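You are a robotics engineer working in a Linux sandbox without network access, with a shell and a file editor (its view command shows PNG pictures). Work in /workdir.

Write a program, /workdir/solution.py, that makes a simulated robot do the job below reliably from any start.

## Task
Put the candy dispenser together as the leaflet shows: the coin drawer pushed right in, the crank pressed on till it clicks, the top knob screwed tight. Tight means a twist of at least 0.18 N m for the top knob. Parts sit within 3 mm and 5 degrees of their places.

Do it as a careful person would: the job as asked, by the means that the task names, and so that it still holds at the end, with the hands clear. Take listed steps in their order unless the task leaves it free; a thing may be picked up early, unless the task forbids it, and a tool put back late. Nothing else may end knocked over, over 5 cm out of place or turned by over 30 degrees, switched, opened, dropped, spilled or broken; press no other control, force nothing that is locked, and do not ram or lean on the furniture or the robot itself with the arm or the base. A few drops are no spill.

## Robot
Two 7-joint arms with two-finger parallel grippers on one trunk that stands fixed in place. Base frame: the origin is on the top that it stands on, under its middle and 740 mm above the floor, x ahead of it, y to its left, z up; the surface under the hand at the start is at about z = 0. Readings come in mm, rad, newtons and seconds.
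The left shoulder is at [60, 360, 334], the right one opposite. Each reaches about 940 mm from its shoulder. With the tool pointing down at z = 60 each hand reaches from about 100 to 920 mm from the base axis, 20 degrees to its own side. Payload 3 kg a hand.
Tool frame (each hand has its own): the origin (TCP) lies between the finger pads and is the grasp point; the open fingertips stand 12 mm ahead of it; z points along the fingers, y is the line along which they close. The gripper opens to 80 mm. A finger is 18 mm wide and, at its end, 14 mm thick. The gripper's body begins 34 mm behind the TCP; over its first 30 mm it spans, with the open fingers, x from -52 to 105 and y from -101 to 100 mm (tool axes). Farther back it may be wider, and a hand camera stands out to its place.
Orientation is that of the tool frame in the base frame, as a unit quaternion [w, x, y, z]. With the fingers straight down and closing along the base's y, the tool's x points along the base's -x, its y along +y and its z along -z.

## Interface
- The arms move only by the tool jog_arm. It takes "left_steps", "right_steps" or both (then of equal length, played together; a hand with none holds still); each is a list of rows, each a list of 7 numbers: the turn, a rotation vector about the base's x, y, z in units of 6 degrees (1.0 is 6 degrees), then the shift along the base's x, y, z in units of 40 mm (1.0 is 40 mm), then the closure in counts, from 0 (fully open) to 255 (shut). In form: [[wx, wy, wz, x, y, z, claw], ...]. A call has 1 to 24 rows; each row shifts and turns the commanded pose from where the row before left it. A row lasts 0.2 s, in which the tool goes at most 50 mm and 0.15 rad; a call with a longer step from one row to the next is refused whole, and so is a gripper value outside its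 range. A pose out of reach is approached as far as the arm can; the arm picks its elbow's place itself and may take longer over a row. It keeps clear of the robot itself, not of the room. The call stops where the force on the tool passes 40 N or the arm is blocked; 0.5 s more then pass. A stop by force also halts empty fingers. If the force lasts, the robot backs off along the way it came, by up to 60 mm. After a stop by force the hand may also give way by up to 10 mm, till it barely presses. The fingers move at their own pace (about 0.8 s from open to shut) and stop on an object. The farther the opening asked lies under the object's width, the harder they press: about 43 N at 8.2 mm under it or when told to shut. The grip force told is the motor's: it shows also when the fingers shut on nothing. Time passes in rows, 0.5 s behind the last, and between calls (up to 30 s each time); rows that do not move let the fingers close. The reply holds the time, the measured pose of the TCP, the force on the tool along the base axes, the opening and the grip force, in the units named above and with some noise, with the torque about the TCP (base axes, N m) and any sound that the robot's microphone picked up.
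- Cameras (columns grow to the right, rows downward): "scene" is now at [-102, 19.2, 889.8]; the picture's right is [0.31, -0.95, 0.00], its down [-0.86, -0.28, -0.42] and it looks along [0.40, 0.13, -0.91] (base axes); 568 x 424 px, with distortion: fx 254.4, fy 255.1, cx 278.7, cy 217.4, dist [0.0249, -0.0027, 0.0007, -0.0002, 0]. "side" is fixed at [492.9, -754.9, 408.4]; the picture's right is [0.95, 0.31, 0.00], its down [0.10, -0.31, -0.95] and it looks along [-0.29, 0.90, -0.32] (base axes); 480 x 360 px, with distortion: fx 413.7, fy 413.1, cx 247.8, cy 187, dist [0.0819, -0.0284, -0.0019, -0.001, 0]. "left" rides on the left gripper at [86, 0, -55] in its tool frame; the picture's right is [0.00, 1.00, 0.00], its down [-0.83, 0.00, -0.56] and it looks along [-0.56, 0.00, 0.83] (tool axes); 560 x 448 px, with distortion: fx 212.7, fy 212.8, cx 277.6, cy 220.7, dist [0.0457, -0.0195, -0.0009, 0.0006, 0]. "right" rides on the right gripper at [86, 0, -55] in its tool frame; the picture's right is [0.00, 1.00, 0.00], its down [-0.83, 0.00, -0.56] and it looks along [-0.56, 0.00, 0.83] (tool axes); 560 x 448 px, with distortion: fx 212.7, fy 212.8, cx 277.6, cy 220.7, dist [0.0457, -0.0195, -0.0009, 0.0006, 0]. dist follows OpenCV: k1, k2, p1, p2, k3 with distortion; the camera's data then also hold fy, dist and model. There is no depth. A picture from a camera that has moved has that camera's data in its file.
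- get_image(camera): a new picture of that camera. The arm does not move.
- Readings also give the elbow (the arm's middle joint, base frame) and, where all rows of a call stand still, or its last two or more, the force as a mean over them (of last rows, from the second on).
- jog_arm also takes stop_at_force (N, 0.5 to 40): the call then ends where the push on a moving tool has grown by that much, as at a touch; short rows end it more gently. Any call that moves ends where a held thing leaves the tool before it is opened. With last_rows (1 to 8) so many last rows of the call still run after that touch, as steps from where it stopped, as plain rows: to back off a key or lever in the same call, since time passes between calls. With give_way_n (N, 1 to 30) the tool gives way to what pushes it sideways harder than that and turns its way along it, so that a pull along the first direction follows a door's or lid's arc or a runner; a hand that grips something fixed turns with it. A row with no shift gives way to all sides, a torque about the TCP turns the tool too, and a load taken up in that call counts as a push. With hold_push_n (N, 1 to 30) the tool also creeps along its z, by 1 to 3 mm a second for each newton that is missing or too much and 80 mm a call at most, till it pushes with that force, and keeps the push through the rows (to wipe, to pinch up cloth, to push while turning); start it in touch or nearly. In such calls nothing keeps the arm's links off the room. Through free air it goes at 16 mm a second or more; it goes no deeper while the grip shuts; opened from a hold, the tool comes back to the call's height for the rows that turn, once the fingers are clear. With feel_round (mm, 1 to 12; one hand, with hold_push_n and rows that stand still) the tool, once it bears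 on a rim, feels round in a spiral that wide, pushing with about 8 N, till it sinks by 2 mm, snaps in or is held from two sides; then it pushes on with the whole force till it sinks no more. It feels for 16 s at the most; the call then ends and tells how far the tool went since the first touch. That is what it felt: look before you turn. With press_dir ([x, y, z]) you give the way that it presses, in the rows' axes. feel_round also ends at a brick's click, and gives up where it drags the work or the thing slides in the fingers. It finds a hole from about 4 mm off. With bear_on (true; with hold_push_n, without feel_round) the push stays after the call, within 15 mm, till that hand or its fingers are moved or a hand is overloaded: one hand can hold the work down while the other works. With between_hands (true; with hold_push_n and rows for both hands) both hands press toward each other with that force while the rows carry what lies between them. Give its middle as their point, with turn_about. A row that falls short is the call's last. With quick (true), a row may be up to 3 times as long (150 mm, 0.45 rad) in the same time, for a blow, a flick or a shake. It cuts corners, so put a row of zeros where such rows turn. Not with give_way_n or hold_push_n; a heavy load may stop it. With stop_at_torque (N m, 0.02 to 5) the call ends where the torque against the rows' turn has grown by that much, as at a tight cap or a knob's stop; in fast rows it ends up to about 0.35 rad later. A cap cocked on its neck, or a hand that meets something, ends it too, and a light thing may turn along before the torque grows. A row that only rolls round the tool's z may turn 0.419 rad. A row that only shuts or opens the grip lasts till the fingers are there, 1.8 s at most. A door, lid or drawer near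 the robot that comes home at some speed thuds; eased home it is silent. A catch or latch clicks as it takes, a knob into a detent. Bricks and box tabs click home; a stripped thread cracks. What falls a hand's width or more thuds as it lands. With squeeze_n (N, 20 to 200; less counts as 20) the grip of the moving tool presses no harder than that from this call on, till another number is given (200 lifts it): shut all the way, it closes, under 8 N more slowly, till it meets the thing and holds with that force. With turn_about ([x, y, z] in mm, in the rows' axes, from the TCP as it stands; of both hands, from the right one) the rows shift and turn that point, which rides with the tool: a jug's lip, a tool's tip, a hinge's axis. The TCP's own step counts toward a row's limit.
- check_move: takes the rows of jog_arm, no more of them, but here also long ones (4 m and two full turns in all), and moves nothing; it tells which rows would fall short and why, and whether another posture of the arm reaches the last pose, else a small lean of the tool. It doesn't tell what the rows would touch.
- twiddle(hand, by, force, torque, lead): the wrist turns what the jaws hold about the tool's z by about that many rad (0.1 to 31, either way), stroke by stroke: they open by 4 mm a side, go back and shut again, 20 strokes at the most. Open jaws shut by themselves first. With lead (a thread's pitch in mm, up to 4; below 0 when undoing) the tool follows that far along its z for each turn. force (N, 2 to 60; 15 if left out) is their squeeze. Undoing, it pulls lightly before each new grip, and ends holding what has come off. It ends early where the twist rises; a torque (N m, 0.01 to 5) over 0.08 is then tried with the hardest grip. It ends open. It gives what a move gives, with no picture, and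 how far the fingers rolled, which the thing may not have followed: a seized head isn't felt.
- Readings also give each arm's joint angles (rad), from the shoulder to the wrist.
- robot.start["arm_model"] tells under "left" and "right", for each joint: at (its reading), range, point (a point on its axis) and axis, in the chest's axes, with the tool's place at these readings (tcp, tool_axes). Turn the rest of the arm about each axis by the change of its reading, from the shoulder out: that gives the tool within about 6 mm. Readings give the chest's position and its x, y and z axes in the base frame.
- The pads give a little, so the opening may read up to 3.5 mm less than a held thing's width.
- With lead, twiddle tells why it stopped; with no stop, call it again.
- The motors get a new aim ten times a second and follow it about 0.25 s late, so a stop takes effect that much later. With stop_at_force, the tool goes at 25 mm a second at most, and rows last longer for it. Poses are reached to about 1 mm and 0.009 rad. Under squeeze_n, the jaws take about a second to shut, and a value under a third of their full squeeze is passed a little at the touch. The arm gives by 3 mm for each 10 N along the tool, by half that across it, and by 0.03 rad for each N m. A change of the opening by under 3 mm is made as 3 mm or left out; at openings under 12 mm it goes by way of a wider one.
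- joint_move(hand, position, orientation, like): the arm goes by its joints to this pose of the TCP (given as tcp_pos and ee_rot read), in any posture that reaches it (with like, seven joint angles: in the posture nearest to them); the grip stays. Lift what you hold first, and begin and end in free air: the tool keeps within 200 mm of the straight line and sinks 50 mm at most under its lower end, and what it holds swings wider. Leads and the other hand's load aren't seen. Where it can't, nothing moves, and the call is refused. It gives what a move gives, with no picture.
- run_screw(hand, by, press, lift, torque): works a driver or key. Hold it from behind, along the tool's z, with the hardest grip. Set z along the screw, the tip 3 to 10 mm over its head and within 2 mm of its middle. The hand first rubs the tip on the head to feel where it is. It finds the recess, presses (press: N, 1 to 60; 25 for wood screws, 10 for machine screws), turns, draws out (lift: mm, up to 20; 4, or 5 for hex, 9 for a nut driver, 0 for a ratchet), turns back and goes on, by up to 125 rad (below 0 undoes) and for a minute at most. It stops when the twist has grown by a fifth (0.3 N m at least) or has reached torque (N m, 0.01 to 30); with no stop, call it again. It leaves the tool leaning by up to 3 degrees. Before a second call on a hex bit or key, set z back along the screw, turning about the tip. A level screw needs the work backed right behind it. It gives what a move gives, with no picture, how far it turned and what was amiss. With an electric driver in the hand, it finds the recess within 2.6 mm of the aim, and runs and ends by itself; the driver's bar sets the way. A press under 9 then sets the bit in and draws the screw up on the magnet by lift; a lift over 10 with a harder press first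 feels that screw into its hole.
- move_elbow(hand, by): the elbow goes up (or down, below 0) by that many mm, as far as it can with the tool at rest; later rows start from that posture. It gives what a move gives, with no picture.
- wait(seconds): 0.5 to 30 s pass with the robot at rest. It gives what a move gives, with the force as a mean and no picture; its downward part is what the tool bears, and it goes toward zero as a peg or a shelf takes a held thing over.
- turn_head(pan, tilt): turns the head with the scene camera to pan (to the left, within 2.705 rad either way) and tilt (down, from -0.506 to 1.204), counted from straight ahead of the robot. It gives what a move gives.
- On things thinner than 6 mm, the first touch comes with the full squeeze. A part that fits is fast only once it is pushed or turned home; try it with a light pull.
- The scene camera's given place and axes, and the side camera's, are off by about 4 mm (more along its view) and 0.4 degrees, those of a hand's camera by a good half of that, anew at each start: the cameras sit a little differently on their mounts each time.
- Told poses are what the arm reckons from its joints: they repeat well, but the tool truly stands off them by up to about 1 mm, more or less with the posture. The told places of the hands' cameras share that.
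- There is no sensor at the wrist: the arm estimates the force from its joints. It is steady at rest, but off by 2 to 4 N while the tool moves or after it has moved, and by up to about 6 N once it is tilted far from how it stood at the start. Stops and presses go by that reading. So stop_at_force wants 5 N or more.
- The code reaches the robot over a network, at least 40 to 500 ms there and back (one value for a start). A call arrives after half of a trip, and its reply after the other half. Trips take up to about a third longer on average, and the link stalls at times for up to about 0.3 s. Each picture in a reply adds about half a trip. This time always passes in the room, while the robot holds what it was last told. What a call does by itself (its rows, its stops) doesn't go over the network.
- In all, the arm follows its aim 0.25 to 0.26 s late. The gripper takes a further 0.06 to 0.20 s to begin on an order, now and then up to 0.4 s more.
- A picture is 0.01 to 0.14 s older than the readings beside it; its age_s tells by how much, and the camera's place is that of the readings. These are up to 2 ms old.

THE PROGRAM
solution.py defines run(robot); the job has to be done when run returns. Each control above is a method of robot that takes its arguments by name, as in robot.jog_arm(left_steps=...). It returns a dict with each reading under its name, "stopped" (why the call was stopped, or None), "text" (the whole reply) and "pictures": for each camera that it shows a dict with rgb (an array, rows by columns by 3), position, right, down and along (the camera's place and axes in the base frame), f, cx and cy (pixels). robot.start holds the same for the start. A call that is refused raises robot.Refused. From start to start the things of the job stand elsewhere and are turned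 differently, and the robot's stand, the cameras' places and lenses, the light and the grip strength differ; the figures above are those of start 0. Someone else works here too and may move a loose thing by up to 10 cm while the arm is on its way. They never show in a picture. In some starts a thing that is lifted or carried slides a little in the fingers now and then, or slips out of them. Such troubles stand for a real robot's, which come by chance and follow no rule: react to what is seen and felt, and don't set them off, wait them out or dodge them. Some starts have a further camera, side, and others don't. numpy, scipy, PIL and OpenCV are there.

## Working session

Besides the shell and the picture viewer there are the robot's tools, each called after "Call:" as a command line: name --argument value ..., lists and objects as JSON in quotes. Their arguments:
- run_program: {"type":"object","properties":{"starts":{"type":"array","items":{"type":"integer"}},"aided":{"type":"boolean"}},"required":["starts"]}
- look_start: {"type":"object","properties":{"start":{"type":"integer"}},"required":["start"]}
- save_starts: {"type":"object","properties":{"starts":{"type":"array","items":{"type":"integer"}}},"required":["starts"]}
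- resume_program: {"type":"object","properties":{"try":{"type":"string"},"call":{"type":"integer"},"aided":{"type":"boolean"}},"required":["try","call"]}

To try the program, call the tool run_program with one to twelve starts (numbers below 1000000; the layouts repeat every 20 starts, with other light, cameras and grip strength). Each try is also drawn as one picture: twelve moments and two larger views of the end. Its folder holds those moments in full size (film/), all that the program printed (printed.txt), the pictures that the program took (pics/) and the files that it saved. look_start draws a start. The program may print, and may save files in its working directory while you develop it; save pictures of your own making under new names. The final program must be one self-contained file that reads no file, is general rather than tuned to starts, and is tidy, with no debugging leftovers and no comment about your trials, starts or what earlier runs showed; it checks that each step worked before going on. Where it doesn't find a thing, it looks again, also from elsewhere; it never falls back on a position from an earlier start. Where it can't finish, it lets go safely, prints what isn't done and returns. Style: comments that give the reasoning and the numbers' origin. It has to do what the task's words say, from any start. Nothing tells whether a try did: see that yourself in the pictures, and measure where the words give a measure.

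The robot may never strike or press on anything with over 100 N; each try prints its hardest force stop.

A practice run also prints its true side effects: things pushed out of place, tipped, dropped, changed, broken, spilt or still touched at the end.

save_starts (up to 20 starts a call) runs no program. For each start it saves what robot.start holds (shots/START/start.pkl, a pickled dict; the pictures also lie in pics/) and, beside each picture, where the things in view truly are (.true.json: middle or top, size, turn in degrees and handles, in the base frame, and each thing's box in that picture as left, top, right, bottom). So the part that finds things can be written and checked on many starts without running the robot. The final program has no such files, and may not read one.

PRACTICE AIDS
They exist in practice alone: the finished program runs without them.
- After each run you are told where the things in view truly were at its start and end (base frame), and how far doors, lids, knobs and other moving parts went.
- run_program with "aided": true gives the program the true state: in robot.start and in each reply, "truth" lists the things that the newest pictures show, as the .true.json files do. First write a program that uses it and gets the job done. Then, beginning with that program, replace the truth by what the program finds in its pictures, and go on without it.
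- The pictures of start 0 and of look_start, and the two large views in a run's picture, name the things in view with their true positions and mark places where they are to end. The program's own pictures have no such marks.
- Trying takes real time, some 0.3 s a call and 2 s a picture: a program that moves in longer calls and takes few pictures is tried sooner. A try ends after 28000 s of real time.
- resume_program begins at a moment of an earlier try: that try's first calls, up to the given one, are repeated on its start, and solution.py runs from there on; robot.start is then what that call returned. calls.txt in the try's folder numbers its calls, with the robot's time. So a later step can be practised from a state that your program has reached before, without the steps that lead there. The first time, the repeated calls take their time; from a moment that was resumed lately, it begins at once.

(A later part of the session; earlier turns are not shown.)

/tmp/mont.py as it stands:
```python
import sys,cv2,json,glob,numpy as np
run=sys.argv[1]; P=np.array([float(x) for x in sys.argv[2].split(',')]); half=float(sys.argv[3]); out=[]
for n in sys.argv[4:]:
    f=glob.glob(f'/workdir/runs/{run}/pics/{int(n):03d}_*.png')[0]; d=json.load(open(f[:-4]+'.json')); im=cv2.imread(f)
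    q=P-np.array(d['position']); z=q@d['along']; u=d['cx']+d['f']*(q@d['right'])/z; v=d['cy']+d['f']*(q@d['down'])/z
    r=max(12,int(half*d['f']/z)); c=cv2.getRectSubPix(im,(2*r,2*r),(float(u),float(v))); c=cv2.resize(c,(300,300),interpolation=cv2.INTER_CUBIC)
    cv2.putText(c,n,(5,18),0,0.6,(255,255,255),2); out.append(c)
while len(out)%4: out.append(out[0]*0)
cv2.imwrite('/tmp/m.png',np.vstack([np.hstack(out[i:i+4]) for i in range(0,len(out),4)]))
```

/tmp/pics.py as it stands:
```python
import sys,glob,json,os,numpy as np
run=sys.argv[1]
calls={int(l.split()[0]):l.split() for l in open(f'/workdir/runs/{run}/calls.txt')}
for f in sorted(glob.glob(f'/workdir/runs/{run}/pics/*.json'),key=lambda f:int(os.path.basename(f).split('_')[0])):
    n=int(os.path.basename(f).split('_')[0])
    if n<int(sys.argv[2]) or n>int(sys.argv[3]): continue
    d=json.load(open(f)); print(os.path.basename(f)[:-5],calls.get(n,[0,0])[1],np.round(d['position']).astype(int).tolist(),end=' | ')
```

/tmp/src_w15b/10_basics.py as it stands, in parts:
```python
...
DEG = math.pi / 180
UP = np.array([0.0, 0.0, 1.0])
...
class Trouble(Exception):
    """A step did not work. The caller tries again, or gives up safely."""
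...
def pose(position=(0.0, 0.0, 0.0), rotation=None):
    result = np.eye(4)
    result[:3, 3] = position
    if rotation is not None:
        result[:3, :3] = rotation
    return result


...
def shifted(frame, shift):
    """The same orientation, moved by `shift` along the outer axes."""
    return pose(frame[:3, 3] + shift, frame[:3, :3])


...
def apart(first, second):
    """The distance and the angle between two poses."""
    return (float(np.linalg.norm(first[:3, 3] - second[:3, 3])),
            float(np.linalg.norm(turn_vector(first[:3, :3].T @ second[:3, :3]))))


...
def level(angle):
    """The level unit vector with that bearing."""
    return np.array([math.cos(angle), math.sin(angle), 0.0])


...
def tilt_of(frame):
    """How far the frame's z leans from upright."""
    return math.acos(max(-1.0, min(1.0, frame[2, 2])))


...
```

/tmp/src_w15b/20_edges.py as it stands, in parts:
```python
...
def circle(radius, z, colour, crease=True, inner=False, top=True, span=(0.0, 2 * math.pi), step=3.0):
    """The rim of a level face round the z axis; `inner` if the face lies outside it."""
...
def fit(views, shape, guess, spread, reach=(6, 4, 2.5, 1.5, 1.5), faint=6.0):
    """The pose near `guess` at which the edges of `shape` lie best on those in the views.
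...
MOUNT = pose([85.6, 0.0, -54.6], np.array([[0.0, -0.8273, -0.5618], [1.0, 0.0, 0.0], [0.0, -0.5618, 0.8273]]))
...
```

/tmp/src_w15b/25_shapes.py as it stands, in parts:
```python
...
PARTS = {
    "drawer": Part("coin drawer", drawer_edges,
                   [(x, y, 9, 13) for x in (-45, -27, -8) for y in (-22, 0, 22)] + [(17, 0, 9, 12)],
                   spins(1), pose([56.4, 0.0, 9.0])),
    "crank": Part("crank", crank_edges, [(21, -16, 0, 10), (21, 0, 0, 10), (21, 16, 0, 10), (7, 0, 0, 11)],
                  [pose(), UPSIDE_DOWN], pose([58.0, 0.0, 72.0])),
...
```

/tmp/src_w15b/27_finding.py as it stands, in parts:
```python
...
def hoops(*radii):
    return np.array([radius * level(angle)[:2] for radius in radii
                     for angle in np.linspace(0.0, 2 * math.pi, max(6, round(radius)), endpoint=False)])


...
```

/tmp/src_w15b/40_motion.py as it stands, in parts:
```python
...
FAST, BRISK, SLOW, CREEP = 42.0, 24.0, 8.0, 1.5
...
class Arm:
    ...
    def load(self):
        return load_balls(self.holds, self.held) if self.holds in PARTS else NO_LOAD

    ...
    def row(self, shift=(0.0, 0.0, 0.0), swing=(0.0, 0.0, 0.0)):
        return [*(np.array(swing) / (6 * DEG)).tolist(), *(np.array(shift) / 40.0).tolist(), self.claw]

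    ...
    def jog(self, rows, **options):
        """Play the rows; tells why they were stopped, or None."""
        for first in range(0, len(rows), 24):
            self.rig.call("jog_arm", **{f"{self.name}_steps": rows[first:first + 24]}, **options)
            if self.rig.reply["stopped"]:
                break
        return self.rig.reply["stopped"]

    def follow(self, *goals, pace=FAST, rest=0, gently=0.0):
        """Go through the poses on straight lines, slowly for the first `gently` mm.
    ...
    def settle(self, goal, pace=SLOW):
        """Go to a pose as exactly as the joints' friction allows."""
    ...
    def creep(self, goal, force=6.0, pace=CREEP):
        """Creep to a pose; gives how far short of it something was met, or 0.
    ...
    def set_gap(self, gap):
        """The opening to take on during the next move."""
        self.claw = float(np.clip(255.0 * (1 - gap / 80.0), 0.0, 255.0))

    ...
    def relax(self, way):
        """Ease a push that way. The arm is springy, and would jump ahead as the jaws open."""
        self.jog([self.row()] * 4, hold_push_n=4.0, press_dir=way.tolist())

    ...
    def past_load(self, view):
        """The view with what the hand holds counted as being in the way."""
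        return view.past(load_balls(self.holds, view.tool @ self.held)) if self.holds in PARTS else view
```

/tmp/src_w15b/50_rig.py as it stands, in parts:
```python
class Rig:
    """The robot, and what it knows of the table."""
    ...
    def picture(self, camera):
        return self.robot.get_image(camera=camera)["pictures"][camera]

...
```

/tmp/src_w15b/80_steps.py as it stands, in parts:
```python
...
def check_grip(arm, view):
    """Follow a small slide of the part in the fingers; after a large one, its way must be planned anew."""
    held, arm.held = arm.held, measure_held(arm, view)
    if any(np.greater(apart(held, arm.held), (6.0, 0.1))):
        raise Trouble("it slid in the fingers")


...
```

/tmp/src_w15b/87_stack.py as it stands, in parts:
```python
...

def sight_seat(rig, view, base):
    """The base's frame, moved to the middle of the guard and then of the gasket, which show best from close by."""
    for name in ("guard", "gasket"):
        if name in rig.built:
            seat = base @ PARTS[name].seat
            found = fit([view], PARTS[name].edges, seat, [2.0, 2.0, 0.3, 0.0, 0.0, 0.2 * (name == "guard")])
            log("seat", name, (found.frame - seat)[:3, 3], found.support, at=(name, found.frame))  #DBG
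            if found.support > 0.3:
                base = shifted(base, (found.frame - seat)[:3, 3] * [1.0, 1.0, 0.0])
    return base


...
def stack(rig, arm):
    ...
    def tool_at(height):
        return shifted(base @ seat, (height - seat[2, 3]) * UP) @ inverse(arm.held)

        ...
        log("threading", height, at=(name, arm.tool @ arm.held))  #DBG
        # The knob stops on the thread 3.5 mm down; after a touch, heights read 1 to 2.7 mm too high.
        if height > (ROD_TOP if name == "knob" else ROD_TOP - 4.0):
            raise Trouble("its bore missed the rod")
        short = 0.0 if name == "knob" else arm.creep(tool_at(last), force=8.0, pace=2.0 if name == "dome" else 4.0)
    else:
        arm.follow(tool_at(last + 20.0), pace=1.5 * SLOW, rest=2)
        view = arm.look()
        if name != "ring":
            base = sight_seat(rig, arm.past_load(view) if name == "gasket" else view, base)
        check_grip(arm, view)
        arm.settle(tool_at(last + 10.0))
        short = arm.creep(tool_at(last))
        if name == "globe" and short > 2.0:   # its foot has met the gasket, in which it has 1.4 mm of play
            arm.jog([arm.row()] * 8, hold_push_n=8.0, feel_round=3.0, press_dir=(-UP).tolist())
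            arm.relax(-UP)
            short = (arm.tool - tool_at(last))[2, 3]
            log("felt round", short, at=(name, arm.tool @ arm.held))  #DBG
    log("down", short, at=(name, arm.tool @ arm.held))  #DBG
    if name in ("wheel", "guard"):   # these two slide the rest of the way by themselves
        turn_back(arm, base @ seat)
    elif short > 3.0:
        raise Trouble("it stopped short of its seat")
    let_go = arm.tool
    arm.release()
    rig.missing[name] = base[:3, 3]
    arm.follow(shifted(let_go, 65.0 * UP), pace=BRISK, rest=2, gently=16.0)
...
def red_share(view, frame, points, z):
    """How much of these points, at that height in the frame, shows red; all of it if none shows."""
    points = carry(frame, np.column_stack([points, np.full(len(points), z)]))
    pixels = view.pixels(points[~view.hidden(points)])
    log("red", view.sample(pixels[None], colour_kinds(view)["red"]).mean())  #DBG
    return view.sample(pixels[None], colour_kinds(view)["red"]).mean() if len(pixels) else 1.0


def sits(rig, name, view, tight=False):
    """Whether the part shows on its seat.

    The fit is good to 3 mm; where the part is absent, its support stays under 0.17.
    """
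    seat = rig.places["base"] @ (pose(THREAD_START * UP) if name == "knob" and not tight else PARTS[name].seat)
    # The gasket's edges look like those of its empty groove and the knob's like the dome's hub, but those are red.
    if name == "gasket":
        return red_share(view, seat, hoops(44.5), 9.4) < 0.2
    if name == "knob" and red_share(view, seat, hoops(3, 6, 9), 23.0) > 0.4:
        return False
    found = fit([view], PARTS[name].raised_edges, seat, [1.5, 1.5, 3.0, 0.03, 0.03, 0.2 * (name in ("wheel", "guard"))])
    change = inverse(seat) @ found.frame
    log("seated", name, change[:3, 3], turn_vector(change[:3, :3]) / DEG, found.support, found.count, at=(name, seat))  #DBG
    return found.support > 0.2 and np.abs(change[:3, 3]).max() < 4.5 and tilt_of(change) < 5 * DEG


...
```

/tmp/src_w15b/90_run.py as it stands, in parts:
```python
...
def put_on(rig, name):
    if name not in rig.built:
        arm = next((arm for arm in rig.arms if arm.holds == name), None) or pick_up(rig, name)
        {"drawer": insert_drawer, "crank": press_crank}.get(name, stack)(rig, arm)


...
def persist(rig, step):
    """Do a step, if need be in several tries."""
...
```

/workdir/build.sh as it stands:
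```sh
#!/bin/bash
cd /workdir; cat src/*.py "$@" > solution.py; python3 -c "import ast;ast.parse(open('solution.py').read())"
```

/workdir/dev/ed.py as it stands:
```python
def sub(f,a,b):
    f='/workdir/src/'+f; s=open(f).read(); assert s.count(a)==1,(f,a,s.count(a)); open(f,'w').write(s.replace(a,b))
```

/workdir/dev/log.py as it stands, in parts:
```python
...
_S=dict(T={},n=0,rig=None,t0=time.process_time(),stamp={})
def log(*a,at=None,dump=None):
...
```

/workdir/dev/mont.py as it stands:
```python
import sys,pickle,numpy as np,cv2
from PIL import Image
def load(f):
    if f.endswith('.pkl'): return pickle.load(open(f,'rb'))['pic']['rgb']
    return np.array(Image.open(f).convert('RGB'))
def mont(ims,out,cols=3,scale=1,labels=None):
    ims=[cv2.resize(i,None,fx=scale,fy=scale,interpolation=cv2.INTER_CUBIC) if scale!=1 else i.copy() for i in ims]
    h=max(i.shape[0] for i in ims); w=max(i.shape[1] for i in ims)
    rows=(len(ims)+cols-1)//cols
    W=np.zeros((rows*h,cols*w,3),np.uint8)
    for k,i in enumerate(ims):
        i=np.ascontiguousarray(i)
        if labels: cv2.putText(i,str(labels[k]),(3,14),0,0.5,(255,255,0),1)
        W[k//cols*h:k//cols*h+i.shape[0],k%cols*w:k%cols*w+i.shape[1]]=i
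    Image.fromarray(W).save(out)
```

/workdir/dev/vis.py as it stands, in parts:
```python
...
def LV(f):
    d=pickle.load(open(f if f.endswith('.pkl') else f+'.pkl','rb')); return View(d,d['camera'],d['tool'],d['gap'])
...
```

```bash
cd /workdir && for d in runs/0[4-6]*; do [ -f $d/log.txt ] && awk -v d=${d#runs/} '/STEP putting on the globe$/{f=1;next} /STEP/{f=0} f&&/felt|down|seated|seat gasket|SETBACK/{print d": "$0}' $d/log.txt; done | cut -c1-230 | tail -90
```

```text
043_start142:  625/ 92 v50 down 0.00 | true-est [-0.5 -0.3  0.5]
043_start142:  628/ 92 v51 seated globe [-0.1 -0.4 -0.7] [-0.1  0.2  0. ] 0.45 387 | true-est [-0.6  0.4  0. ]
043_start143:  518/ 90 v45 down 0.00 | true-est [-0.1  0.1  0.2]
043_start143:  522/ 90 v46 seated globe [-0.5 -0.3 -0.9] [-0.4  0.3  0. ] 0.51 388 | true-est [-0.2  0.3  0. ]
043_start144:  772/ 93 v56 down 0.00 | true-est [-0.3 -0.2  0.3]
043_start144:  776/ 93 v57 seated globe [ 0.7  0.1 -0.5] [-0.2 -1.4  0. ] 0.43 392 | true-est [-1.3  0.9  0. ]
043_start146:  622/ 90 v43 down 0.00 | true-est [1.  0.  0.7]
043_start146:  626/ 90 v44 seated globe [ 0.3  1.1 -1.5] [ 1.7 -0.2 -0. ] 0.33 392 | true-est [ 0.5 -0.4  0. ]
043_start147:  678/139 v56 SETBACK the globe has been moved [d05]
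043_start147:  795/154 v66 down 0.00 | true-est [ 0.  -0.1 -0.2]
043_start147:  798/154 v67 seated globe [ 0.2  0.7 -0.7] [0.6 0.1 0. ] 0.44 392 | true-est [ 0.6 -0.   0. ]
043_start148:  617/126 v56 down 0.00 | true-est [0.4 0.3 0.4]
043_start148:  620/126 v57 seated globe [-0.8 -0.3 -0.7] [0.3 1.3 0. ] 0.46 392 | true-est [-0.2  0.4  0. ]
043_start149:  730/158 v56 down 0.00 | true-est [ 0.5 -0.3  0.9]
043_start149:  734/158 v57 seated globe [ 0.  -1.1 -0.9] [-0.8 -1.   0. ] 0.49 392 | true-est [-0.2 -0.7  0. ]
047_start150:  516/ 89 v46 down 0.00 | true-est [0.4 0.1 0.7]
047_start150:  519/ 89 v47 seated globe [-0.3  0.3 -0.6] [ 0.9 -0.2  0. ] 0.41 392 | true-est [-0.3  0.8  0. ]
047_start151:  804/187 v68 down 0.00 | true-est [0.5 0.3 0.2]
047_start151:  808/187 v69 seated globe [-0.5 -0.2 -0.1] [0.7 0.3 0. ] 0.44 392 | true-est [-0.1  0.3  0. ]
047_start153:  730/174 v58 down 0.00 | true-est [0.4 0.5 0.7]
047_start153:  734/174 v59 seated globe [-0.1  0.1 -0.6] [0.7 1.1 0. ] 0.43 392 | true-est [-0.7 -0.4  0. ]
047_start154:  536/112 v49 down 0.00 | true-est [-0.2  0.1  0.5]
047_start154:  539/112 v50 seated globe [-0.4  0.5 -0.8] [0.1 0.  0. ] 0.48 389 | true-est [0.3 0.7 0. ]
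047_start155:  790/175 v55 down 7.52 | true-est [ 1.2 -0.9  0.5]
047_start155:  790/175 v55 SETBACK it stopped short of its seat [d02]
047_start155:  816/177 v58 down 6.60 | true-est [ 0.9 -0.2  0.4]
047_start155:  816/177 v58 SETBACK it stopped short of its seat [d03]
047_start155:  884/180 v63 down 8.51 | true-est [ 1.2 -0.4 -1.5]
047_start155:  884/180 v63 SETBACK it stopped short of its seat [d04]
047_start155:  888/181 v63 SETBACK it slipped out of the fingers [d05]
047_start155:  895/181 v64 seated globe [-0.8 -1.5 -3.6] [-1.1  0.5  0. ] 0.33 392 | true-est [ 0.8 -0.1  0. ]
047_start156:  651/ 92 v49 down 5.08 | true-est [ 0.6 -0.6 -0. ]
047_start156:  651/ 92 v49 SETBACK it stopped short of its seat [d02]
047_start156:  673/ 93 v52 down 5.33 | true-est [ 1.4 -1.  -0.3]
047_start156:  673/ 93 v52 SETBACK it stopped short of its seat [d03]
047_start156:  736/ 97 v57 down 0.00 | true-est [ 0.8 -0.7  0.3]
047_start156:  740/ 97 v58 seated globe [-0.3 -0.  -0.4] [ 0.3  0.1 -0. ] 0.40 384 | true-est [ 0.8 -1.4  0. ]
047_start157:  646/129 v53 down 2.65 | true-est [-0.5 -0.1  0.4]
047_start157:  649/129 v54 seated globe [-1.3  0.6  1.1] [ 2.2  1.  -0. ] 0.36 392 | true-est [-1.1  0.9  1. ]
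055_start158:  490/ 91 v46 seat gasket [ 1.4  0.5 -0. ] 0.44 | true-est [ 0.2 -1.2  2.3]
055_start158:  495/ 91 v46 down 0.00 | true-est [ 0.1 -0.6  0.4]
055_start158:  498/ 91 v47 seated globe [2.4 0.  0.3] [ 0.7 -1.6  0. ] 0.43 383 | true-est [ 2.4 -0.5  1. ]
055_start159: 1126/277 v74 seat gasket [-0.3 -1.  -0. ] 0.50 | true-est [2.  1.3 0.3]
055_start159: 1135/277 v74 down 0.00 | true-est [1.7 1.7 0. ]
055_start159: 1138/277 v75 seated globe [-0.9  0.4 -0.2] [1.5 1.4 0. ] 0.43 392 | true-est [ 1.6 -0.1  0. ]
055_start160:  627/117 v52 SETBACK it slipped out of the fingers [d03]
055_start160:  744/198 v61 SETBACK it slipped out of the fingers [d04]
055_start160:  902/246 v82 SETBACK the globe does not show from close by [d05]
055_start160: 1062/293 v102 SETBACK the globe does not show from close by [d06]
055_start160: 1207/335 v121 SETBACK the globe does not show from close by [d07]
055_start160: 1258/349 v127 SETBACK the globe does not show from close by [d08]
055_start160: 1413/389 v146 SETBACK the globe does not show from close by [d09]
055_start160: 1577/439 v167 SETBACK the globe does not show from close by [d10]
055_start160: 1783/498 v190 SETBACK the globe does not show from close by [d11]
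055_start160: 1954/545 v210 SETBACK the globe does not show from close by [d12]
055_start161:  577/ 98 v54 seat gasket [-0.1  0.3 -0. ] 0.41 | true-est [ 2.  -0.1  0.3]
055_start161:  584/ 98 v54 down 0.00 | true-est [ 0.2 -0.4 -0.2]
055_start161:  588/ 98 v55 seated globe [ 0.1  0.4 -0.5] [-0.4  0.1 -0. ] 0.40 392 | true-est [0.1 0.3 0. ]
055_start162:  922/287 v71 SETBACK it slipped out of the fingers [d04]
055_start162: 1059/339 v90 SETBACK the globe does not show from close by [d05]
055_start162: 1248/414 v113 SETBACK the globe does not show from close by [d06]
055_start162: 1422/482 v134 SETBACK the globe does not show from close by [d07]
055_start162: 1570/530 v152 SETBACK the globe does not show from close by [d08]
055_start162: 1628/545 v158 SETBACK the globe does not show from close by [d09]
055_start162: 1815/609 v179 SETBACK the globe does not show from close by [d10]
055_start162: 1986/673 v200 SETBACK the globe does not show from close by [d11]
055_start162: 2219/759 v224 SETBACK the globe does not show from close by [d12]
055_start162: 2406/825 v245 SETBACK the globe does not show from close by [d13]
055_start163:  557/110 v52 seat gasket [-0.4 -0.3 -0. ] 0.43 | true-est [-0.3  0.5  0.3]
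055_start163:  564/110 v52 down 0.00 | true-est [-0.6  0.2  0.7]
055_start163:  567/110 v53 seated globe [ 0.3  0.5 -0.7] [-0.3  0.4  0. ] 0.48 392 | true-est [0.1 0.1 0. ]
055_start164:  628/120 v52 seat gasket [ 0.  -0.8  0. ] 0.46 | true-est [ 2.1 -0.3  0.3]
055_start164:  656/120 v52 felt round 0.78 | true-est [-1.6 -0.2  0.2]
055_start164:  656/120 v52 down 0.78 | true-est [-1.6 -0.2  0.2]
055_start164:  659/120 v53 seated globe [ 1.2  0.7 -0.6] [-0.  -0.9  0. ] 0.48 392 | true-est [1.  0.9 0. ]
055_start165:  768/151 v54 seat gasket [-0.4  0.   0. ] 0.55 | true-est [ 0.6 -0.5  0.3]
055_start165:  773/151 v54 down 0.00 | true-est [ 0.  -0.2  0.3]
055_start165:  777/151 v55 seated globe [ 0.8  1.3 -0.5] [-0.2 -0.  -0. ] 0.45 385 | true-est [-0.   1.4  0. ]
055_start166:  588/103 v48 seat gasket [-0.1  0.6 -0. ] 0.51 | true-est [ 1.1 -1.6  0.3]
055_start166:  593/103 v48 down 0.00 | true-est [ 0.4 -1.1  0.4]
055_start166:  596/104 v49 seated globe [ 0.  -0.6 -0.8] [ 1.1 -0.4 -0. ] 0.40 392 | true-est [-0.6 -1.1  0. ]
055_start167:  644/129 v52 seat gasket [-0.1  0.8 -0. ] 0.37 | true-est [ 0.4 -1.8  0.3]
055_start167:  648/129 v52 down 0.00 | true-est [ 0.1 -0.6  0.8]
055_start167:  651/129 v53 seated globe [ 3.4 -1.3 -1.1] [-1.  -1.7  0. ] 0.28 392 | true-est [ 0.3 -0.6  0. ]
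067_start154: 1084/207 v69 seat gasket [-0.8  0.2 -0. ] 0.54 | true-est [-0.1  0.   2.3]
067_start154: 1092/207 v69 down 0.00 | true-est [-0.   0.2  1.1]
067_start154: 1095/207 v70 seated globe [ 0.2  1.5 -0.6] [ 0.4 -0.2  0. ] 0.50 392 | true-est [-0.6  1.3  0. ]
068_start156: 1400/244 v76 seat gasket [ 1.5  0.3 -0. ] 0.41 | true-est [ 0.7 -0.6  0.3]
068_start156: 1405/244 v76 down 0.00 | true-est [ 0.5 -0.5 -0.2]
068_start156: 1408/244 v77 seated globe [-2.  -0.2 -0.3] [-0.3  0.9  0. ] 0.41 387 | true-est [ 1.3 -0.   0. ]
```

```bash
cd /workdir && cat /tmp/bash_jobs.1000/fb19f3066537/stdout | tail -4; cat > /tmp/tg.py <<'E'
import pickle,glob,sys,numpy as np
for run in sorted(glob.glob('/workdir/runs/0[3-6]*')):
    rows=[];last=None
    for f in sorted(glob.glob(run+'/v*.pkl')):
        try: d=pickle.load(open(f,'rb'))
        except Exception: continue
        T=d.get('T',{})
        if 'gasket' in T and 'guard' in T and T['gasket']['centre'][2]<140 and T['gasket']['centre'][2]>120 and d.get('holds')!='gasket':
            g=T['gasket']; r=(tuple((np.array(g['centre'])-[*T['guard']['centre'][:2],0]).astype(int).tolist()),g.get('tilt'),T['globe']['centre'][2] if 'globe' in T and 170<T['globe']['centre'][2]<190 else None)
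            if r!=last: rows.append((f[-7:-4],)+r); last=r
    if rows and any(r[1][2]>127 for r in rows): print(run[14:],rows)
    elif rows: print(run[14:],'ok',rows[0][1])
E
python3 /tmp/tg.py; sed -n '/^def square_edges/,/^$/p' src/25_shapes.py
```

```text
 -30    0   4   4   4   0   #   #   #   #   4   4   4   4
  10    #   4   4   4   0   #   #   #   #   4   4   4   4
  50    4   4   4   4   0   #   #   #   #   4   4   4   4
  90    4   4   4   4   0   #   #   #   #   4   4   4   4
031_start104 ok (0, -2, 127)
034_start104 ok (0, -2, 127)
034_start118 ok (1, 0, 127)
034_start120 ok (0, 1, 127)
037_start121 ok (1, 0, 127)
037_start122 ok (0, 0, 127)
037_start123 ok (0, -2, 127)
037_start138 ok (1, 1, 127)
037_start139 ok (0, 0, 127)
043_start142 ok (0, -1, 127)
043_start143 ok (1, 0, 127)
043_start144 ok (-1, 0, 127)
043_start146 ok (0, 1, 127)
043_start147 ok (0, -1, 127)
043_start148 [('051', (-1, -1, 129), 2, None), ('057', (-1, -1, 127), 0, 179.0), ('075', (0, -1, 127), 0, 178.0)]
043_start149 ok (0, -1, 127)
047_start150 ok (0, 0, 127)
047_start151 ok (0, 1, 127)
047_start153 ok (0, -1, 127)
047_start154 ok (0, 0, 127)
047_start155 [('050', (-1, 4, 130), 0, None), ('056', (-2, 5, 130), 1, None), ('064', (0, -1, 127), 0, 179.0), ('070', (0, 0, 127), 0, 179.0), ('084', (0, 0, 127), 0, 178.0)]
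047_start156 ok (1, 1, 127)
047_start157 [('048', (1, -1, 129), 2, None), ('054', (1, -1, 129), 2, 180.0), ('060', (1, 1, 127), 0, 179.0), ('061', (0, 1, 127), 0, 179.0), ('064', (1, 1, 127), 0, 179.0), ('078', (0, 1, 127), 0, 179.0)]
049_start156 ok (1, 1, 127)
052_start151 ok (0, 1, 127)
053_start151 ok (0, 1, 127)
055_start158 [('041', (0, 0, 129), 2, None), ('047', (0, 0, 129), 2, 180.0), ('061', (1, 0, 129), 2, 180.0), ('070', (1, 0, 127), 0, 178.0)]
055_start159 ok (0, -2, 127)
055_start160 ok (-1, 0, 127)
055_start161 ok (1, 0, 127)
055_start162 ok (1, 0, 127)
055_start163 ok (0, -1, 127)
055_start164 ok (1, -1, 127)
055_start165 ok (0, 0, 127)
055_start166 ok (0, 0, 127)
055_start167 ok (0, 0, 127)
067_start154 [('064', (-1, 0, 129), 2, None), ('070', (-1, 0, 127), 0, 179.0), ('076', (-1, -1, 127), 0, 179.0), ('086', (0, -1, 127), 0, 179.0), ('088', (0, -1, 127), 0, 178.0)]
068_start156 ok (1, -1, 127)
def square_edges(eye, up):
    """What is the same on all four sides of the base: its body, its collar and the rod."""
    body = rounded_box(*BODY, 7.4, eye, RED)
    collar = circle(52.9, 124.8, RED, crease=False).facing(eye) + shaft(103 * UP, 123 * UP, 52.9, eye, RED)
    return join([body.only(~behind_drum(beyond(body, eye), eye, 53.0, 100.0, 125.0)),
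                 collar.only(~behind_box(beyond(collar, eye), eye, *BODY)),
                 circle(40.1, 121.8, LIGHT, inner=True).facing(eye),
                 shaft(140 * UP, 265 * UP, 2.8, eye, ANY, step=5.0)])
```

```bash
cd /workdir && cat runs/069_start185/printed.txt; python3 /tmp/pics.py 069_start185 380 700; echo; cat /tmp/bash_jobs.1000/fb19f3066537/stdout | tail -3
```

```text
Not done: putting on the dome, putting on the top knob, tightening the knob. It failed because it stopped short of its seat.
386_left 691.6 [290, 124, 362] | 391_left 696.7 [526, 47, 394] | 393_left 698.2 [525, 46, 137] | 403_left 717.5 [260, 95, 359] | 405_left 721.5 [362, 77, 359] | 409_left 725.4 [357, 112, 321] | 417_left 740.1 [357, 112, 365] | 429_left 753.5 [238, 68, 361] | 431_left 755.0 [338, 100, 361] | 434_left 758.2 [308, 131, 316] | 450_left 786.6 [477, 55, 394] | 452_left 787.9 [477, 54, 135] | 462_left 804.9 [237, 65, 360] | 464_left 807.0 [336, 101, 358] | 467_left 810.0 [309, 128, 320] | 475_left 820.5 [261, 95, 360] | 477_left 822.6 [362, 77, 360] | 480_left 825.6 [356, 114, 320] | 497_left 851.7 [604, 234, 394] | 499_left 854.2 [604, 235, 137] | 507_left 867.1 [232, 30, 360] | 509_left 871.3 [300, 109, 358] | 512_left 875.6 [262, 119, 319] | 522_left 889.0 [236, 64, 359] | 524_left 892.0 [335, 102, 360] | 527_left 897.5 [309, 129, 319] | 543_left 924.6 [518, 272, 394] | 545_left 925.9 [519, 273, 135] | 560_left 950.6 [562, 199, 446] | 565_left 956.8 [436, 176, 275] | 572_right 967.1 [531, 81, 275] | 579_left 976.9 [625, 177, 275] | 586_left 990.6 [531, 272, 275] | 593_left 999.6 [499, 89, 394] | 595_left 1003.1 [497, 90, 136] | 604_left 1016.9 [238, 65, 359] | 606_left 1018.9 [334, 101, 359] | 609_left 1025.6 [239, 103, 321] | 623_right 1050.6 [305, 37, 445] | 627_left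 1057.8 [454, 479, 410] | 629_left 1060.1 [453, 479, 149] | 640_left 1078.7 [277, 104, 371] | 642_left 1082.5 [372, 59, 372] | 654_left 1097.0 [261, 95, 372] | 656_left 1102.8 [363, 76, 373] | 673_left 1129.0 [353, 419, 411] | 675_left 1133.2 [353, 420, 148] | 686_left 1151.8 [245, -6, 372] | 688_left 1154.2 [264, 96, 371] | 698_left 1171.9 [244, -7, 374] | 700_left 1174.0 [262, 95, 372] | 
  50    4   4   4   4   0   #   #   #   #   4   4   4   4
  90    4   4   4   4   0   #   #   #   #   4   4   4   4
 130    4   4   4   4   4   0   #   #   0   4   4   4   4
```

```bash
cd /workdir && python3 /tmp/mont.py 069_start185 305,37,232 70 409 417 434 467 480 512 527 609 623 640 642 654
```

```text
(no output)
```

View /tmp/m.png

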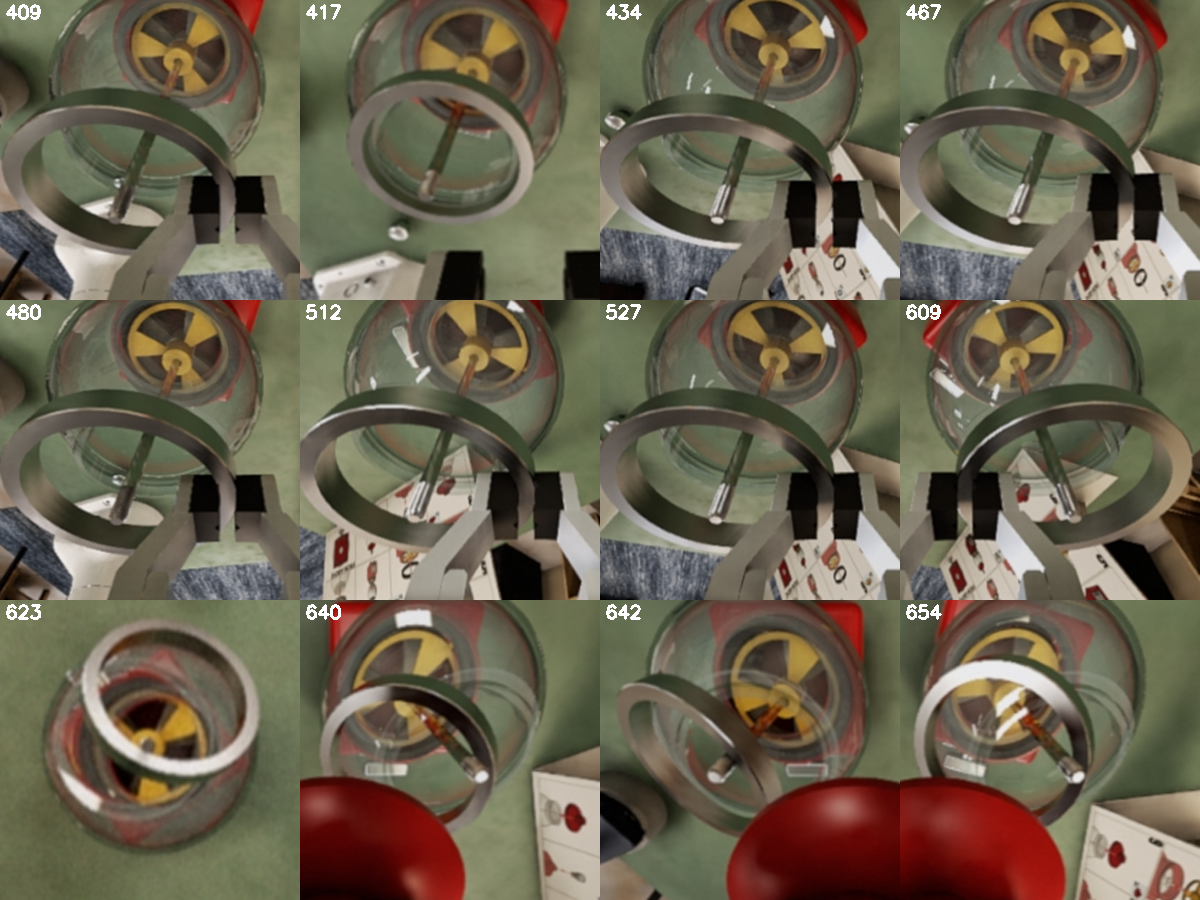

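```bash
cd /workdir && sed -n '/^def fit(/,/^def best_fit/p' src/20_edges.py; sed -n '/^def best_fit/,/^$/p' src/20_edges.py; grep -n "ROD_TOP =" src/*; sed -n '/^def clear_out/,/^$/p' src/85_front.py; cat > /tmp/tg2.py <<'E'
exec(open('/workdir/dev/dump.py').read())
for run in sorted(glob.glob('/workdir/runs/0[4-6]*')):
    for f in sorted(glob.glob(run+'/v*.pkl')):
        d=pickle.load(open(f,'rb')); T=d.get('T',{})
        if 'gasket' in T and 'guard' in T and 120<T['gasket']['centre'][2]<140 and d.get('holds') is None and 'gasket' not in d['built']:
            v=LV(f); base=d['places']['base']
            gs=base@PARTS['guard'].seat; g=fit([v],PARTS['guard'].edges,gs,[2,2,.3,0,0,.2])
            seat=shifted(base@PARTS['gasket'].seat,(g.frame-gs)[:3,3]*[1,1,0])
            k=fit([v],PARTS['gasket'].edges,seat,[3,3,.3,0,0,0]); k2=fit([v],PARTS['gasket'].edges,seat,[3,3,3,.03,.03,0])
            t=T['gasket']; print(run[14:],f[-7:-4],np.array(t['centre'])-[*T['guard']['centre'][:2],0],t.get('tilt'),'|',round(g.support,2),(k.frame-seat)[:2,3],round(k.support,2),'|',(k2.frame-seat)[:3,3],round(tilt_of(k2.frame)/DEG,1),round(k2.support,2))
            break
E
python3 /tmp/tg2.py
```

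```text
def fit(views, shape, guess, spread, reach=(6, 4, 2.5, 1.5, 1.5), faint=6.0):
    """The pose near `guess` at which the edges of `shape` lie best on those in the views.

    shape(eye, up) gives the edges that show from a point, both in the thing's own frame.
    `spread` is how far the guess may be off: three shifts and three turns along its
    own axes, 0 for what is known. `reach` is the width of the search in each round,
    in pixels, and `faint` the contrast below which an edge counts for less.
    """
    spread = np.maximum(np.asarray(spread, float), 1e-6)
    change, support, count = np.zeros(6), 0.0, 0
    for width in reach:
        frame = nudged(guess, change)
        slopes, offsets, trust = [], [], []
        for view in views:
            local = shape(carry(inverse(frame), view.eye), frame[2, :3])
            edges = local.placed(frame)
            keep = view.inside(view.pixels(edges.point)) & ~view.hidden(edges.point)
            if not keep.any():
                continue
            local, edges = local.only(keep), edges.only(keep)
            pixels, across = view.normals(edges)
            offset, contrast = view.find_edges(pixels, across, edges.colour, width)
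            moves = [view.pixels(carry(nudged(guess, change + 1e-3 * step), local.point)) - pixels
                     for step in np.eye(6)]
            slopes.append(np.stack([(move * across).sum(1) / 1e-3 for move in moves], 1))
            offsets.append(offset)
            trust.append(np.minimum(contrast / faint, 1.0) ** 2)
        if not slopes:
            return Fit(frame, 0.0, 0)
        slopes, offsets, trust = np.concatenate(slopes), np.concatenate(offsets), np.concatenate(trust)
        step = np.zeros(6)
        for scale in np.geomspace(width, max(width / 5, 0.35), 6):
            # Neighbouring points share their errors, so each counts as good to a pixel only.
            weight = trust / (1 + ((offsets - slopes @ step) / scale) ** 2) ** 2
            step = np.linalg.solve((slopes.T * weight) @ slopes + np.diag(spread ** -2.0),
                                   (slopes.T * weight) @ offsets - change / spread ** 2)
        change += step
        support = float(np.mean(trust * (np.abs(offsets - slopes @ step) < 0.8)))
        count = len(offsets)
    return Fit(nudged(guess, change), support, count)


def best_fit(views, shape, guess, spread, apart_by=3.0, **options):
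def best_fit(views, shape, guess, spread, apart_by=3.0, **options):
    """The best of several fits that begin round the guess: a small thing's edges are easily mistaken."""
    starts = [np.zeros(3)] + [apart_by * level(k * 60 * DEG) for k in range(6)]
    return max((fit(views, shape, shifted(guess, start), spread, **options) for start in starts),
               key=lambda found: found.support)

src/25_shapes.py:13:ROD_TOP = 268.0
def clear_out(rig):
    """Take the hands away from the work. One that holds the base waits till the other is off the front."""
    for arm in rig.arms:
        if arm.other.holds == "base" and arm.way_back and apart(arm.tool, arm.way_back[0])[0] < 70.0:
            arm.follow(arm.way_back.pop(0), pace=SLOW)
    for arm in sorted(rig.arms, key=lambda arm: -arm.tool[2, 3]):
        if arm.holds == "base":
            arm.relax(-UP)
            arm.holds = None
            arm.grip(ROD_OPENING)
        try:
            arm.back_off()
        except Trouble:   # where the robot will not go straight on, its joints may find a way
            if rig.reply["stopped"] or not rig.park(arm):
                raise
            arm.way_back = []

043_start142 045 [  0.  -1. 127.] 0 | 0.83 [-0.17 -1.38] 0.59 | [ 1.49 -0.26 -1.04] 1.6 0.46
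043_start143 040 [  1.   0. 127.] 0 | 0.79 [ 0.37 -0.73] 0.53 | [ 1.36 -0.65  1.82] 1.2 0.49
043_start144 051 [ -1.   0. 127.] 0 | 0.88 [1.53 0.43] 0.38 | [1.69 0.27 0.89] 1.8 0.46
043_start146 038 [  0.   1. 127.] 0 | 0.95 [-0.26  0.57] 0.64 | [-0.12  0.54 -0.68] 0.6 0.63
043_start147 055 [  0.  -1. 127.] 0 | 0.88 [ 0.22 -0.85] 0.57 | [ 0.11 -0.82 -0.71] 0.8 0.58
043_start148 051 [ -1.  -1. 129.] 2 | 0.89 [-0.6 -0.3] 0.49 | [ 1.59  0.24 -1.03] 1.5 0.43
043_start149 051 [  0.  -1. 127.] 0 | 0.83 [ 0.53 -0.99] 0.28 | [-0.12 -0.06  1.13] 1.4 0.45
047_start150 041 [  0.   0. 127.] 0 | 0.87 [0.4  0.38] 0.57 | [ 0.36  0.29 -0.39] 0.5 0.57
047_start151 061 [  0.   1. 127.] 0 | 0.86 [-0.14  1.28] 0.56 | [-0.14  1.29 -0.13] 0.7 0.55
047_start153 053 [  0.  -1. 127.] 0 | 0.77 [-0.08 -1.19] 0.57 | [ 1.45 -0.16 -0.55] 1.9 0.43
047_start154 044 [  0.   0. 127.] 0 | 0.88 [0.53 0.37] 0.55 | [0.57 0.3  0.56] 0.3 0.53
047_start155 050 [ -1.   4. 130.] 0 | 0.67 [-1.45  3.16] 0.38 | [ 0.5  -1.05 -7.02] 2.8 0.53
047_start156 044 [  1.   1. 127.] 0 | 0.91 [0.2  0.87] 0.39 | [-0.17  2.16  3.67] 0.4 0.52
047_start157 048 [  1.  -1. 129.] 2 | 0.91 [ 0.91 -0.72] 0.48 | [ 0.96 -0.69  0.2 ] 0.1 0.48Traceback (most recent call last):
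  File "/tmp/tg2.py", line 6, in <module>
    v=LV(f); base=d['places']['base']
                  ~~~~~~~~~~~^^^^^^^^
KeyError: 'base'
```

```bash
cd /workdir && cat > /tmp/e2.py <<'E'
exec(open('/workdir/dev/ed.py').read())
sub('87_stack.py','''def sight_seat(rig, view, base):
    """The base's frame, moved to the middle of the guard and then of the gasket, which show best from close by."""
    for name in ("guard", "gasket"):
        if name in rig.built:
            seat = base @ PARTS[name].seat
            found = fit([view], PARTS[name].edges, seat, [2.0, 2.0, 0.3, 0.0, 0.0, 0.2 * (name == "guard")])
            log("seat", name, (found.frame - seat)[:3, 3], found.support, at=(name, found.frame))  #DBG
            if found.support > 0.3:
                base = shifted(base, (found.frame - seat)[:3, 3] * [1.0, 1.0, 0.0])
    return base
''','''def centred_on(name, view, base):
    """The base's frame, moved to the middle of the guard or the gasket, which show best from close by."""
    seat = base @ PARTS[name].seat
    found = fit([view], PARTS[name].edges, seat, [2.0, 2.0, 0.3, 0.0, 0.0, 0.2 * (name == "guard")])
    log("seat", name, (found.frame - seat)[:3, 3], found.support, at=(name, found.frame))  #DBG
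    return shifted(base, (found.frame - seat)[:3, 3] * [1.0, 1.0, 0.0] * (found.support > 0.3))


def enter_gasket(arm, tool):
    """Feel for the shift from `tool` at which the globe's foot, with its 1.4 mm of play, goes into the gasket.

    On the gasket's top it stops 4.9 mm short. It is lifted between tries: rubbed on the rubber, it would tip.
    """
    for shift in [np.zeros(3)] + [2.0 * level(k * 60 * DEG) for k in (0, 3, 1, 4, 2, 5)]:
        arm.settle(shifted(tool, shift + 10.0 * UP))
        short = arm.creep(shifted(tool, shift))
        log("peck", shift, short, at=("globe", arm.tool @ arm.held))  #DBG
        if short < 3.8:
            return shift
    raise Trouble("its foot did not go into the gasket")


def stir(arm, tool):
    """Draw the globe's foot once round a small circle. A gasket that has caught on its groove's edge then drops in."""
    raised = shifted(tool, 2.0 * UP)
    arm.follow(*[shifted(raised, 2.4 * level(k * 45 * DEG)) for k in range(9)], raised, pace=CREEP, rest=2)
    arm.settle(shifted(tool, 3.0 * UP), pace=CREEP)
''')
sub('87_stack.py','''        if name != "ring":
            base = sight_seat(rig, arm.past_load(view) if name == "gasket" else view, base)
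        check_grip(arm, view)
        arm.settle(tool_at(last + 10.0))
        short = arm.creep(tool_at(last))
        if name == "globe" and short > 2.0:   # its foot has met the gasket, in which it has 1.4 mm of play
            arm.jog([arm.row()] * 8, hold_push_n=8.0, feel_round=3.0, press_dir=(-UP).tolist())
            arm.relax(-UP)
            short = (arm.tool - tool_at(last))[2, 3]
            log("felt round", short, at=(name, arm.tool @ arm.held))  #DBG
''','''        if name != "ring":
            base = centred_on("guard", arm.past_load(view) if name == "gasket" else view, base)
        check_grip(arm, view)
        if name == "globe":
            off_middle = (centred_on("gasket", view, base) - base)[:3, 3]
            base = shifted(base, enter_gasket(arm, shifted(tool_at(last), off_middle)))
            stir(arm, tool_at(last))
        else:
            arm.settle(tool_at(last + 10.0))
        short = arm.creep(tool_at(last))
''')
sub('87_stack.py','''    if name == "gasket":
        return red_share(view, seat, hoops(44.5), 9.4) < 0.2
''','''    if name == "gasket":   # in its groove, it shows within 1.6 mm of the guard's middle
        middle = centred_on("guard", view, rig.places["base"])
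        return red_share(view, seat, hoops(44.5), 9.4) < 0.2 and apart(centred_on(name, view, middle), middle)[0] < 2.4
''')
sub('87_stack.py','''    return found.support > 0.2 and np.abs(change[:3, 3]).max() < 4.5 and tilt_of(change) < 5 * DEG
''','''    if name == "globe" and change[2, 3] > 2.2:   # half of what it stands too high with its foot on the gasket's top
        return False
    return found.support > 0.2 and np.abs(change[:3, 3]).max() < 4.5 and tilt_of(change) < 5 * DEG
''')
E
python3 /tmp/e2.py; grep -n "take globe\|take gasket\|seated gasket\|STEP\|in hand globe" runs/055_start158/log.txt | tail -14; grep -n "v4[2-5] " runs/055_start158/full.txt | cut -c1-150; sed -n 300,330p runs/055_start158/calls.txt | tr '\n' ';'
```

```text
39: 161/ 66 v13 STEP pushing the drawer home
44: 183/ 67 v16 STEP putting on the crank
57: 275/ 74 v21 STEP putting on the dispensing wheel
70: 331/ 78 v27 STEP putting on the guard plate
86: 397/ 84 v35 STEP putting on the globe gasket
87: 406/ 86 v35 take gasket right lean 47 cost 0.33
98: 449/ 87 v41 STEP putting on the globe
99: 458/ 89 v41 take globe left lean 0 cost 2.20
104: 485/ 90 v45 in hand globe 66.30 (0.39, 357, array([-1.2,  0. ,  0.3]), array([-0.1, -0. ,  0. ])) (0.37, 358, array([-2.9,  0.3,  0.1]), array([ 0.1,  1.4, -0. ])) | true-est [ 0.7 -1.   0.7]
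107: 490/ 91 v46 in hand globe 66.30 (0.31, 356, array([0.1, 0. , 0.2]), array([ 0., -0., -0.])) (0.33, 358, array([-2. ,  0.3, -1.2]), array([ 0.1,  1.5, -0. ])) | true-est [-0.  0.  1.]
110: 500/ 91 v47 STEP putting on the top ring
126: 560/ 95 v56 STEP putting on the dome
136: 623/101 v61 STEP putting on the top knob
151: 713/114 v68 STEP tightening the knob
190:462.2 v42 jog_arm left 9 rows d=[   0.1    0.1 -268.9] claw 0  | pos [365.0, 317.5, 177.0] F [0.0, -0.4, -1.8] M [0.11, -0.04, 0.37] gap 79.7 | 
191:464.4 v43 jog_arm left 5 rows d=[  3.4   3.  -39.3] claw 0  | pos [369.3, 321.3, 138.0] F [0.2, -0.1, -1.6] M [0.2, -0.12, 0.33] gap 79.7 | 
192:467.5 v43 jog_arm left 12 rows d=[ -0.9  -0.8 -26.3] claw 0 {'stop_at_force': 8.0} | pos [367.8, 320.1, 111.6] F [1.0, -0.9, -1.3] M [0.25, -0.08,
193:468.7 v43 jog_arm left 3 rows d=[0.6 0.4 0.1] claw 0  | pos [368.2, 320.5, 111.7] F [0.9, -0.5, -1.4] M [0.23, -0.14, 0.31] gap 79.7 | 
194:470.0 v43 jog_arm left 3 rows d=[ 0.2  0.  -0. ] claw 0  | pos [368.2, 320.4, 111.6] F [0.6, 0.1, -1.5] M [0.18, -0.15, 0.3] gap 79.7 | 
195:471.3 v43 jog_arm left 3 rows d=[0.2 0.1 0.1] claw 0  | pos [369.2, 320.4, 111.3] F [0.4, 0.4, -0.9] M [0.09, -0.15, 0.21] gap 79.7 | 
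196:472.6 v43 jog_arm left 3 rows d=[-0.8  0.1  0.4] claw 0  | pos [368.1, 320.3, 112.3] F [0.4, 0.7, -0.6] M [0.12, -0.12, 0.24] gap 79.7 | 
197:474.3 v43 jog_arm left 1 rows d=[0. 0. 0.] claw 255  | pos [368.2, 320.4, 112.2] F [0.9, 1.2, -0.5] M [0.16, -0.18, 0.13] gap 66.3 | 
198:478.2 v43 jog_arm left 16 rows d=[ -2.3  -2.5 334. ] claw 255  | pos [365.4, 319.0, 446.6] F [1.1, -0.5, -5.4] M [0.29, -0.23, 0.06] gap 66.3 | 
199:481.1 v43 joint_move left   | pos [353.5, -51.8, 446.3] F [1.7, -1.2, -4.2] M [0.38, 0.06, 0.25] gap 66.3 | 
200:482.7 v43 jog_arm left 4 rows d=[  0.2   0.5 -46. ] claw 255  | pos [353.6, -50.5, 400.5] F [1.5, -1.1, -2.1] M [0.34, -0.02, 0.21] gap 66.3 | 
201:485.0 v44 jog_arm left 7 rows d=[75.2 71.1 -0.2] claw 255  | pos [429.3, 20.2, 400.1] F [2.0, 0.5, -1.2] M [-0.03, -0.12, 0.13] gap 66.3 | 
202:487.0 v45 jog_arm left 3 rows d=[-64.8  -8.2   0.4] claw 255  | pos [364.1, 12.1, 400.8] F [-0.4, -1.3, -2.6] M [0.37, -0.23, 0.17] gap 66.3 | 
203:490.5 v45 jog_arm left 14 rows d=[   0.4   -0.1 -141.8] claw 255  | pos [364.0, 11.8, 259.1] F [0.6, 0.0, -2.3] M [0.04, -0.02, 0.42] gap 66.3 | 
300 534.5 s jog_arm;301 536.5 s jog_arm;302 537.9 s jog_arm;303 539.8 s jog_arm;304 542.2 s joint_move;305 542.4 s check_move;306 543.9 s jog_arm;307 544.0 s get_image;308 546.2 s jog_arm;309 546.4 s get_image;310 548.2 s jog_arm;311 550.1 s jog_arm;312 550.2 s get_image;313 552.0 s jog_arm;314 553.2 s jog_arm;315 555.5 s jog_arm;316 556.6 s jog_arm;317 558.5 s jog_arm;318 558.6 s get_image;319 560.2 s jog_arm;320 566.7 s joint_move;321 568.7 s joint_move;322 570.6 s joint_move;323 570.8 s check_move;324 572.8 s jog_arm;325 573.0 s get_image;326 575.6 s jog_arm;327 575.8 s get_image;328 577.6 s jog_arm;329 580.7 s jog_arm;330 582.0 s jog_arm;
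```

```bash
cd /workdir && cat > dev/mkmulti.py <<'E'
# usage: mkmulti.py PART run...  -> dev/state.py with the states right after PART was lifted; prints the calls to resume from
import sys,pickle,glob,re,numpy as np
part=sys.argv[1]; S={}
for run in sys.argv[2:]:
    mounts={}; st=None
    for f in sorted(glob.glob('/workdir/runs/%s/v*.pkl'%run)):
        e=pickle.load(open(f,'rb')); n=e.get('arm') or ('right' if e['other'][0][0][1]>0 else 'left')
        mounts[n]=(np.linalg.inv(e['tool'])@e['camera']).tolist()
        if st is None and e['holds']==part and np.hypot(*(e['tool'][:2,3]-e['places']['base'][:2,3]))<150:
            st=dict(table=e['table'].tolist(),places={k:v.tolist() for k,v in e['places'].items()},built=e['built'],held=e['held'].tolist(),arm=n,holds=part); v=int(f[-7:-4])
    st['mounts']=mounts
    L=[l.split() for l in open('/workdir/runs/%s/full.txt'%run)]
    k=next(i for i,l in enumerate(L) if l[1]=='v%d'%(v-1) and l[2]=='joint_move')
    t=float(L[k-1][0]); C=[l.split() for l in open('/workdir/runs/%s/calls.txt'%run)]
    c=min((c for c in C if c[3]!='get_image'),key=lambda c:abs(float(c[1])-t)); S[t]=st; print(run,c,t)
open('/workdir/dev/state.py','w').write('\nSTATES=%r\n'%S)
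E
cat > dev/resm.py <<'E'

def restore(robot):
    rig=Rig(robot); d=STATES[min(STATES,key=lambda t:abs(t-robot.start['clock']))]
    rig.table=np.array(d['table'],np.float32); rig.places={k:np.array(v) for k,v in d['places'].items()}; rig.built=list(d['built'])
    for a in rig.arms:
        a.mount=np.array(d['mounts'].get(a.name,MOUNT))
        if a.name==d['arm']: a.holds,a.held,a.width,a.came_from=d['holds'],np.array(d['held']),a.gap,pose([400,300,0.]); a.set_gap(0.)
    return rig,next(a for a in rig.arms if a.holds)
def tell(rig,what,hand=None):
    rig.picture(hand or next((a.name for a in rig.arms if a.holds),'scene'))
    log('TRUTH',what,*['%s %s t%s'%(n,[int(x) for x in _S['T'][n]['centre']],_S['T'][n].get('tilt')) for n in('guard','gasket','globe','ring') if n in _S['T'] and _S['T'][n]['centre'][2]>100])
E
cat > dev/e70.py <<'E'

_stir=stir
def stir(arm,tool):
    tell(arm.rig,'entered'); _stir(arm,tool); tell(arm.rig,'stirred')
def run(robot):
    rig,arm=restore(robot)
    persist(rig,lambda rig: put_on(rig,'globe')); tell(rig,'end',arm.name)
E
python3 dev/mkmulti.py globe 043_start148 047_start157 055_start158 067_start154 055_start164 047_start156 && ./build.sh dev/log.py dev/state.py dev/resm.py dev/e70.py
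```

```text
043_start148 ['333', '602.1', 's', 'jog_arm'] 602.1
047_start157 ['313', '626.3', 's', 'jog_arm'] 626.3
055_start158 ['261', '478.2', 's', 'jog_arm'] 478.2
067_start154 ['568', '1072.7', 's', 'jog_arm'] 1072.7
055_start164 ['301', '613.3', 's', 'jog_arm'] 613.3
047_start156 ['305', '629.9', 's', 'jog_arm'] 629.9
```

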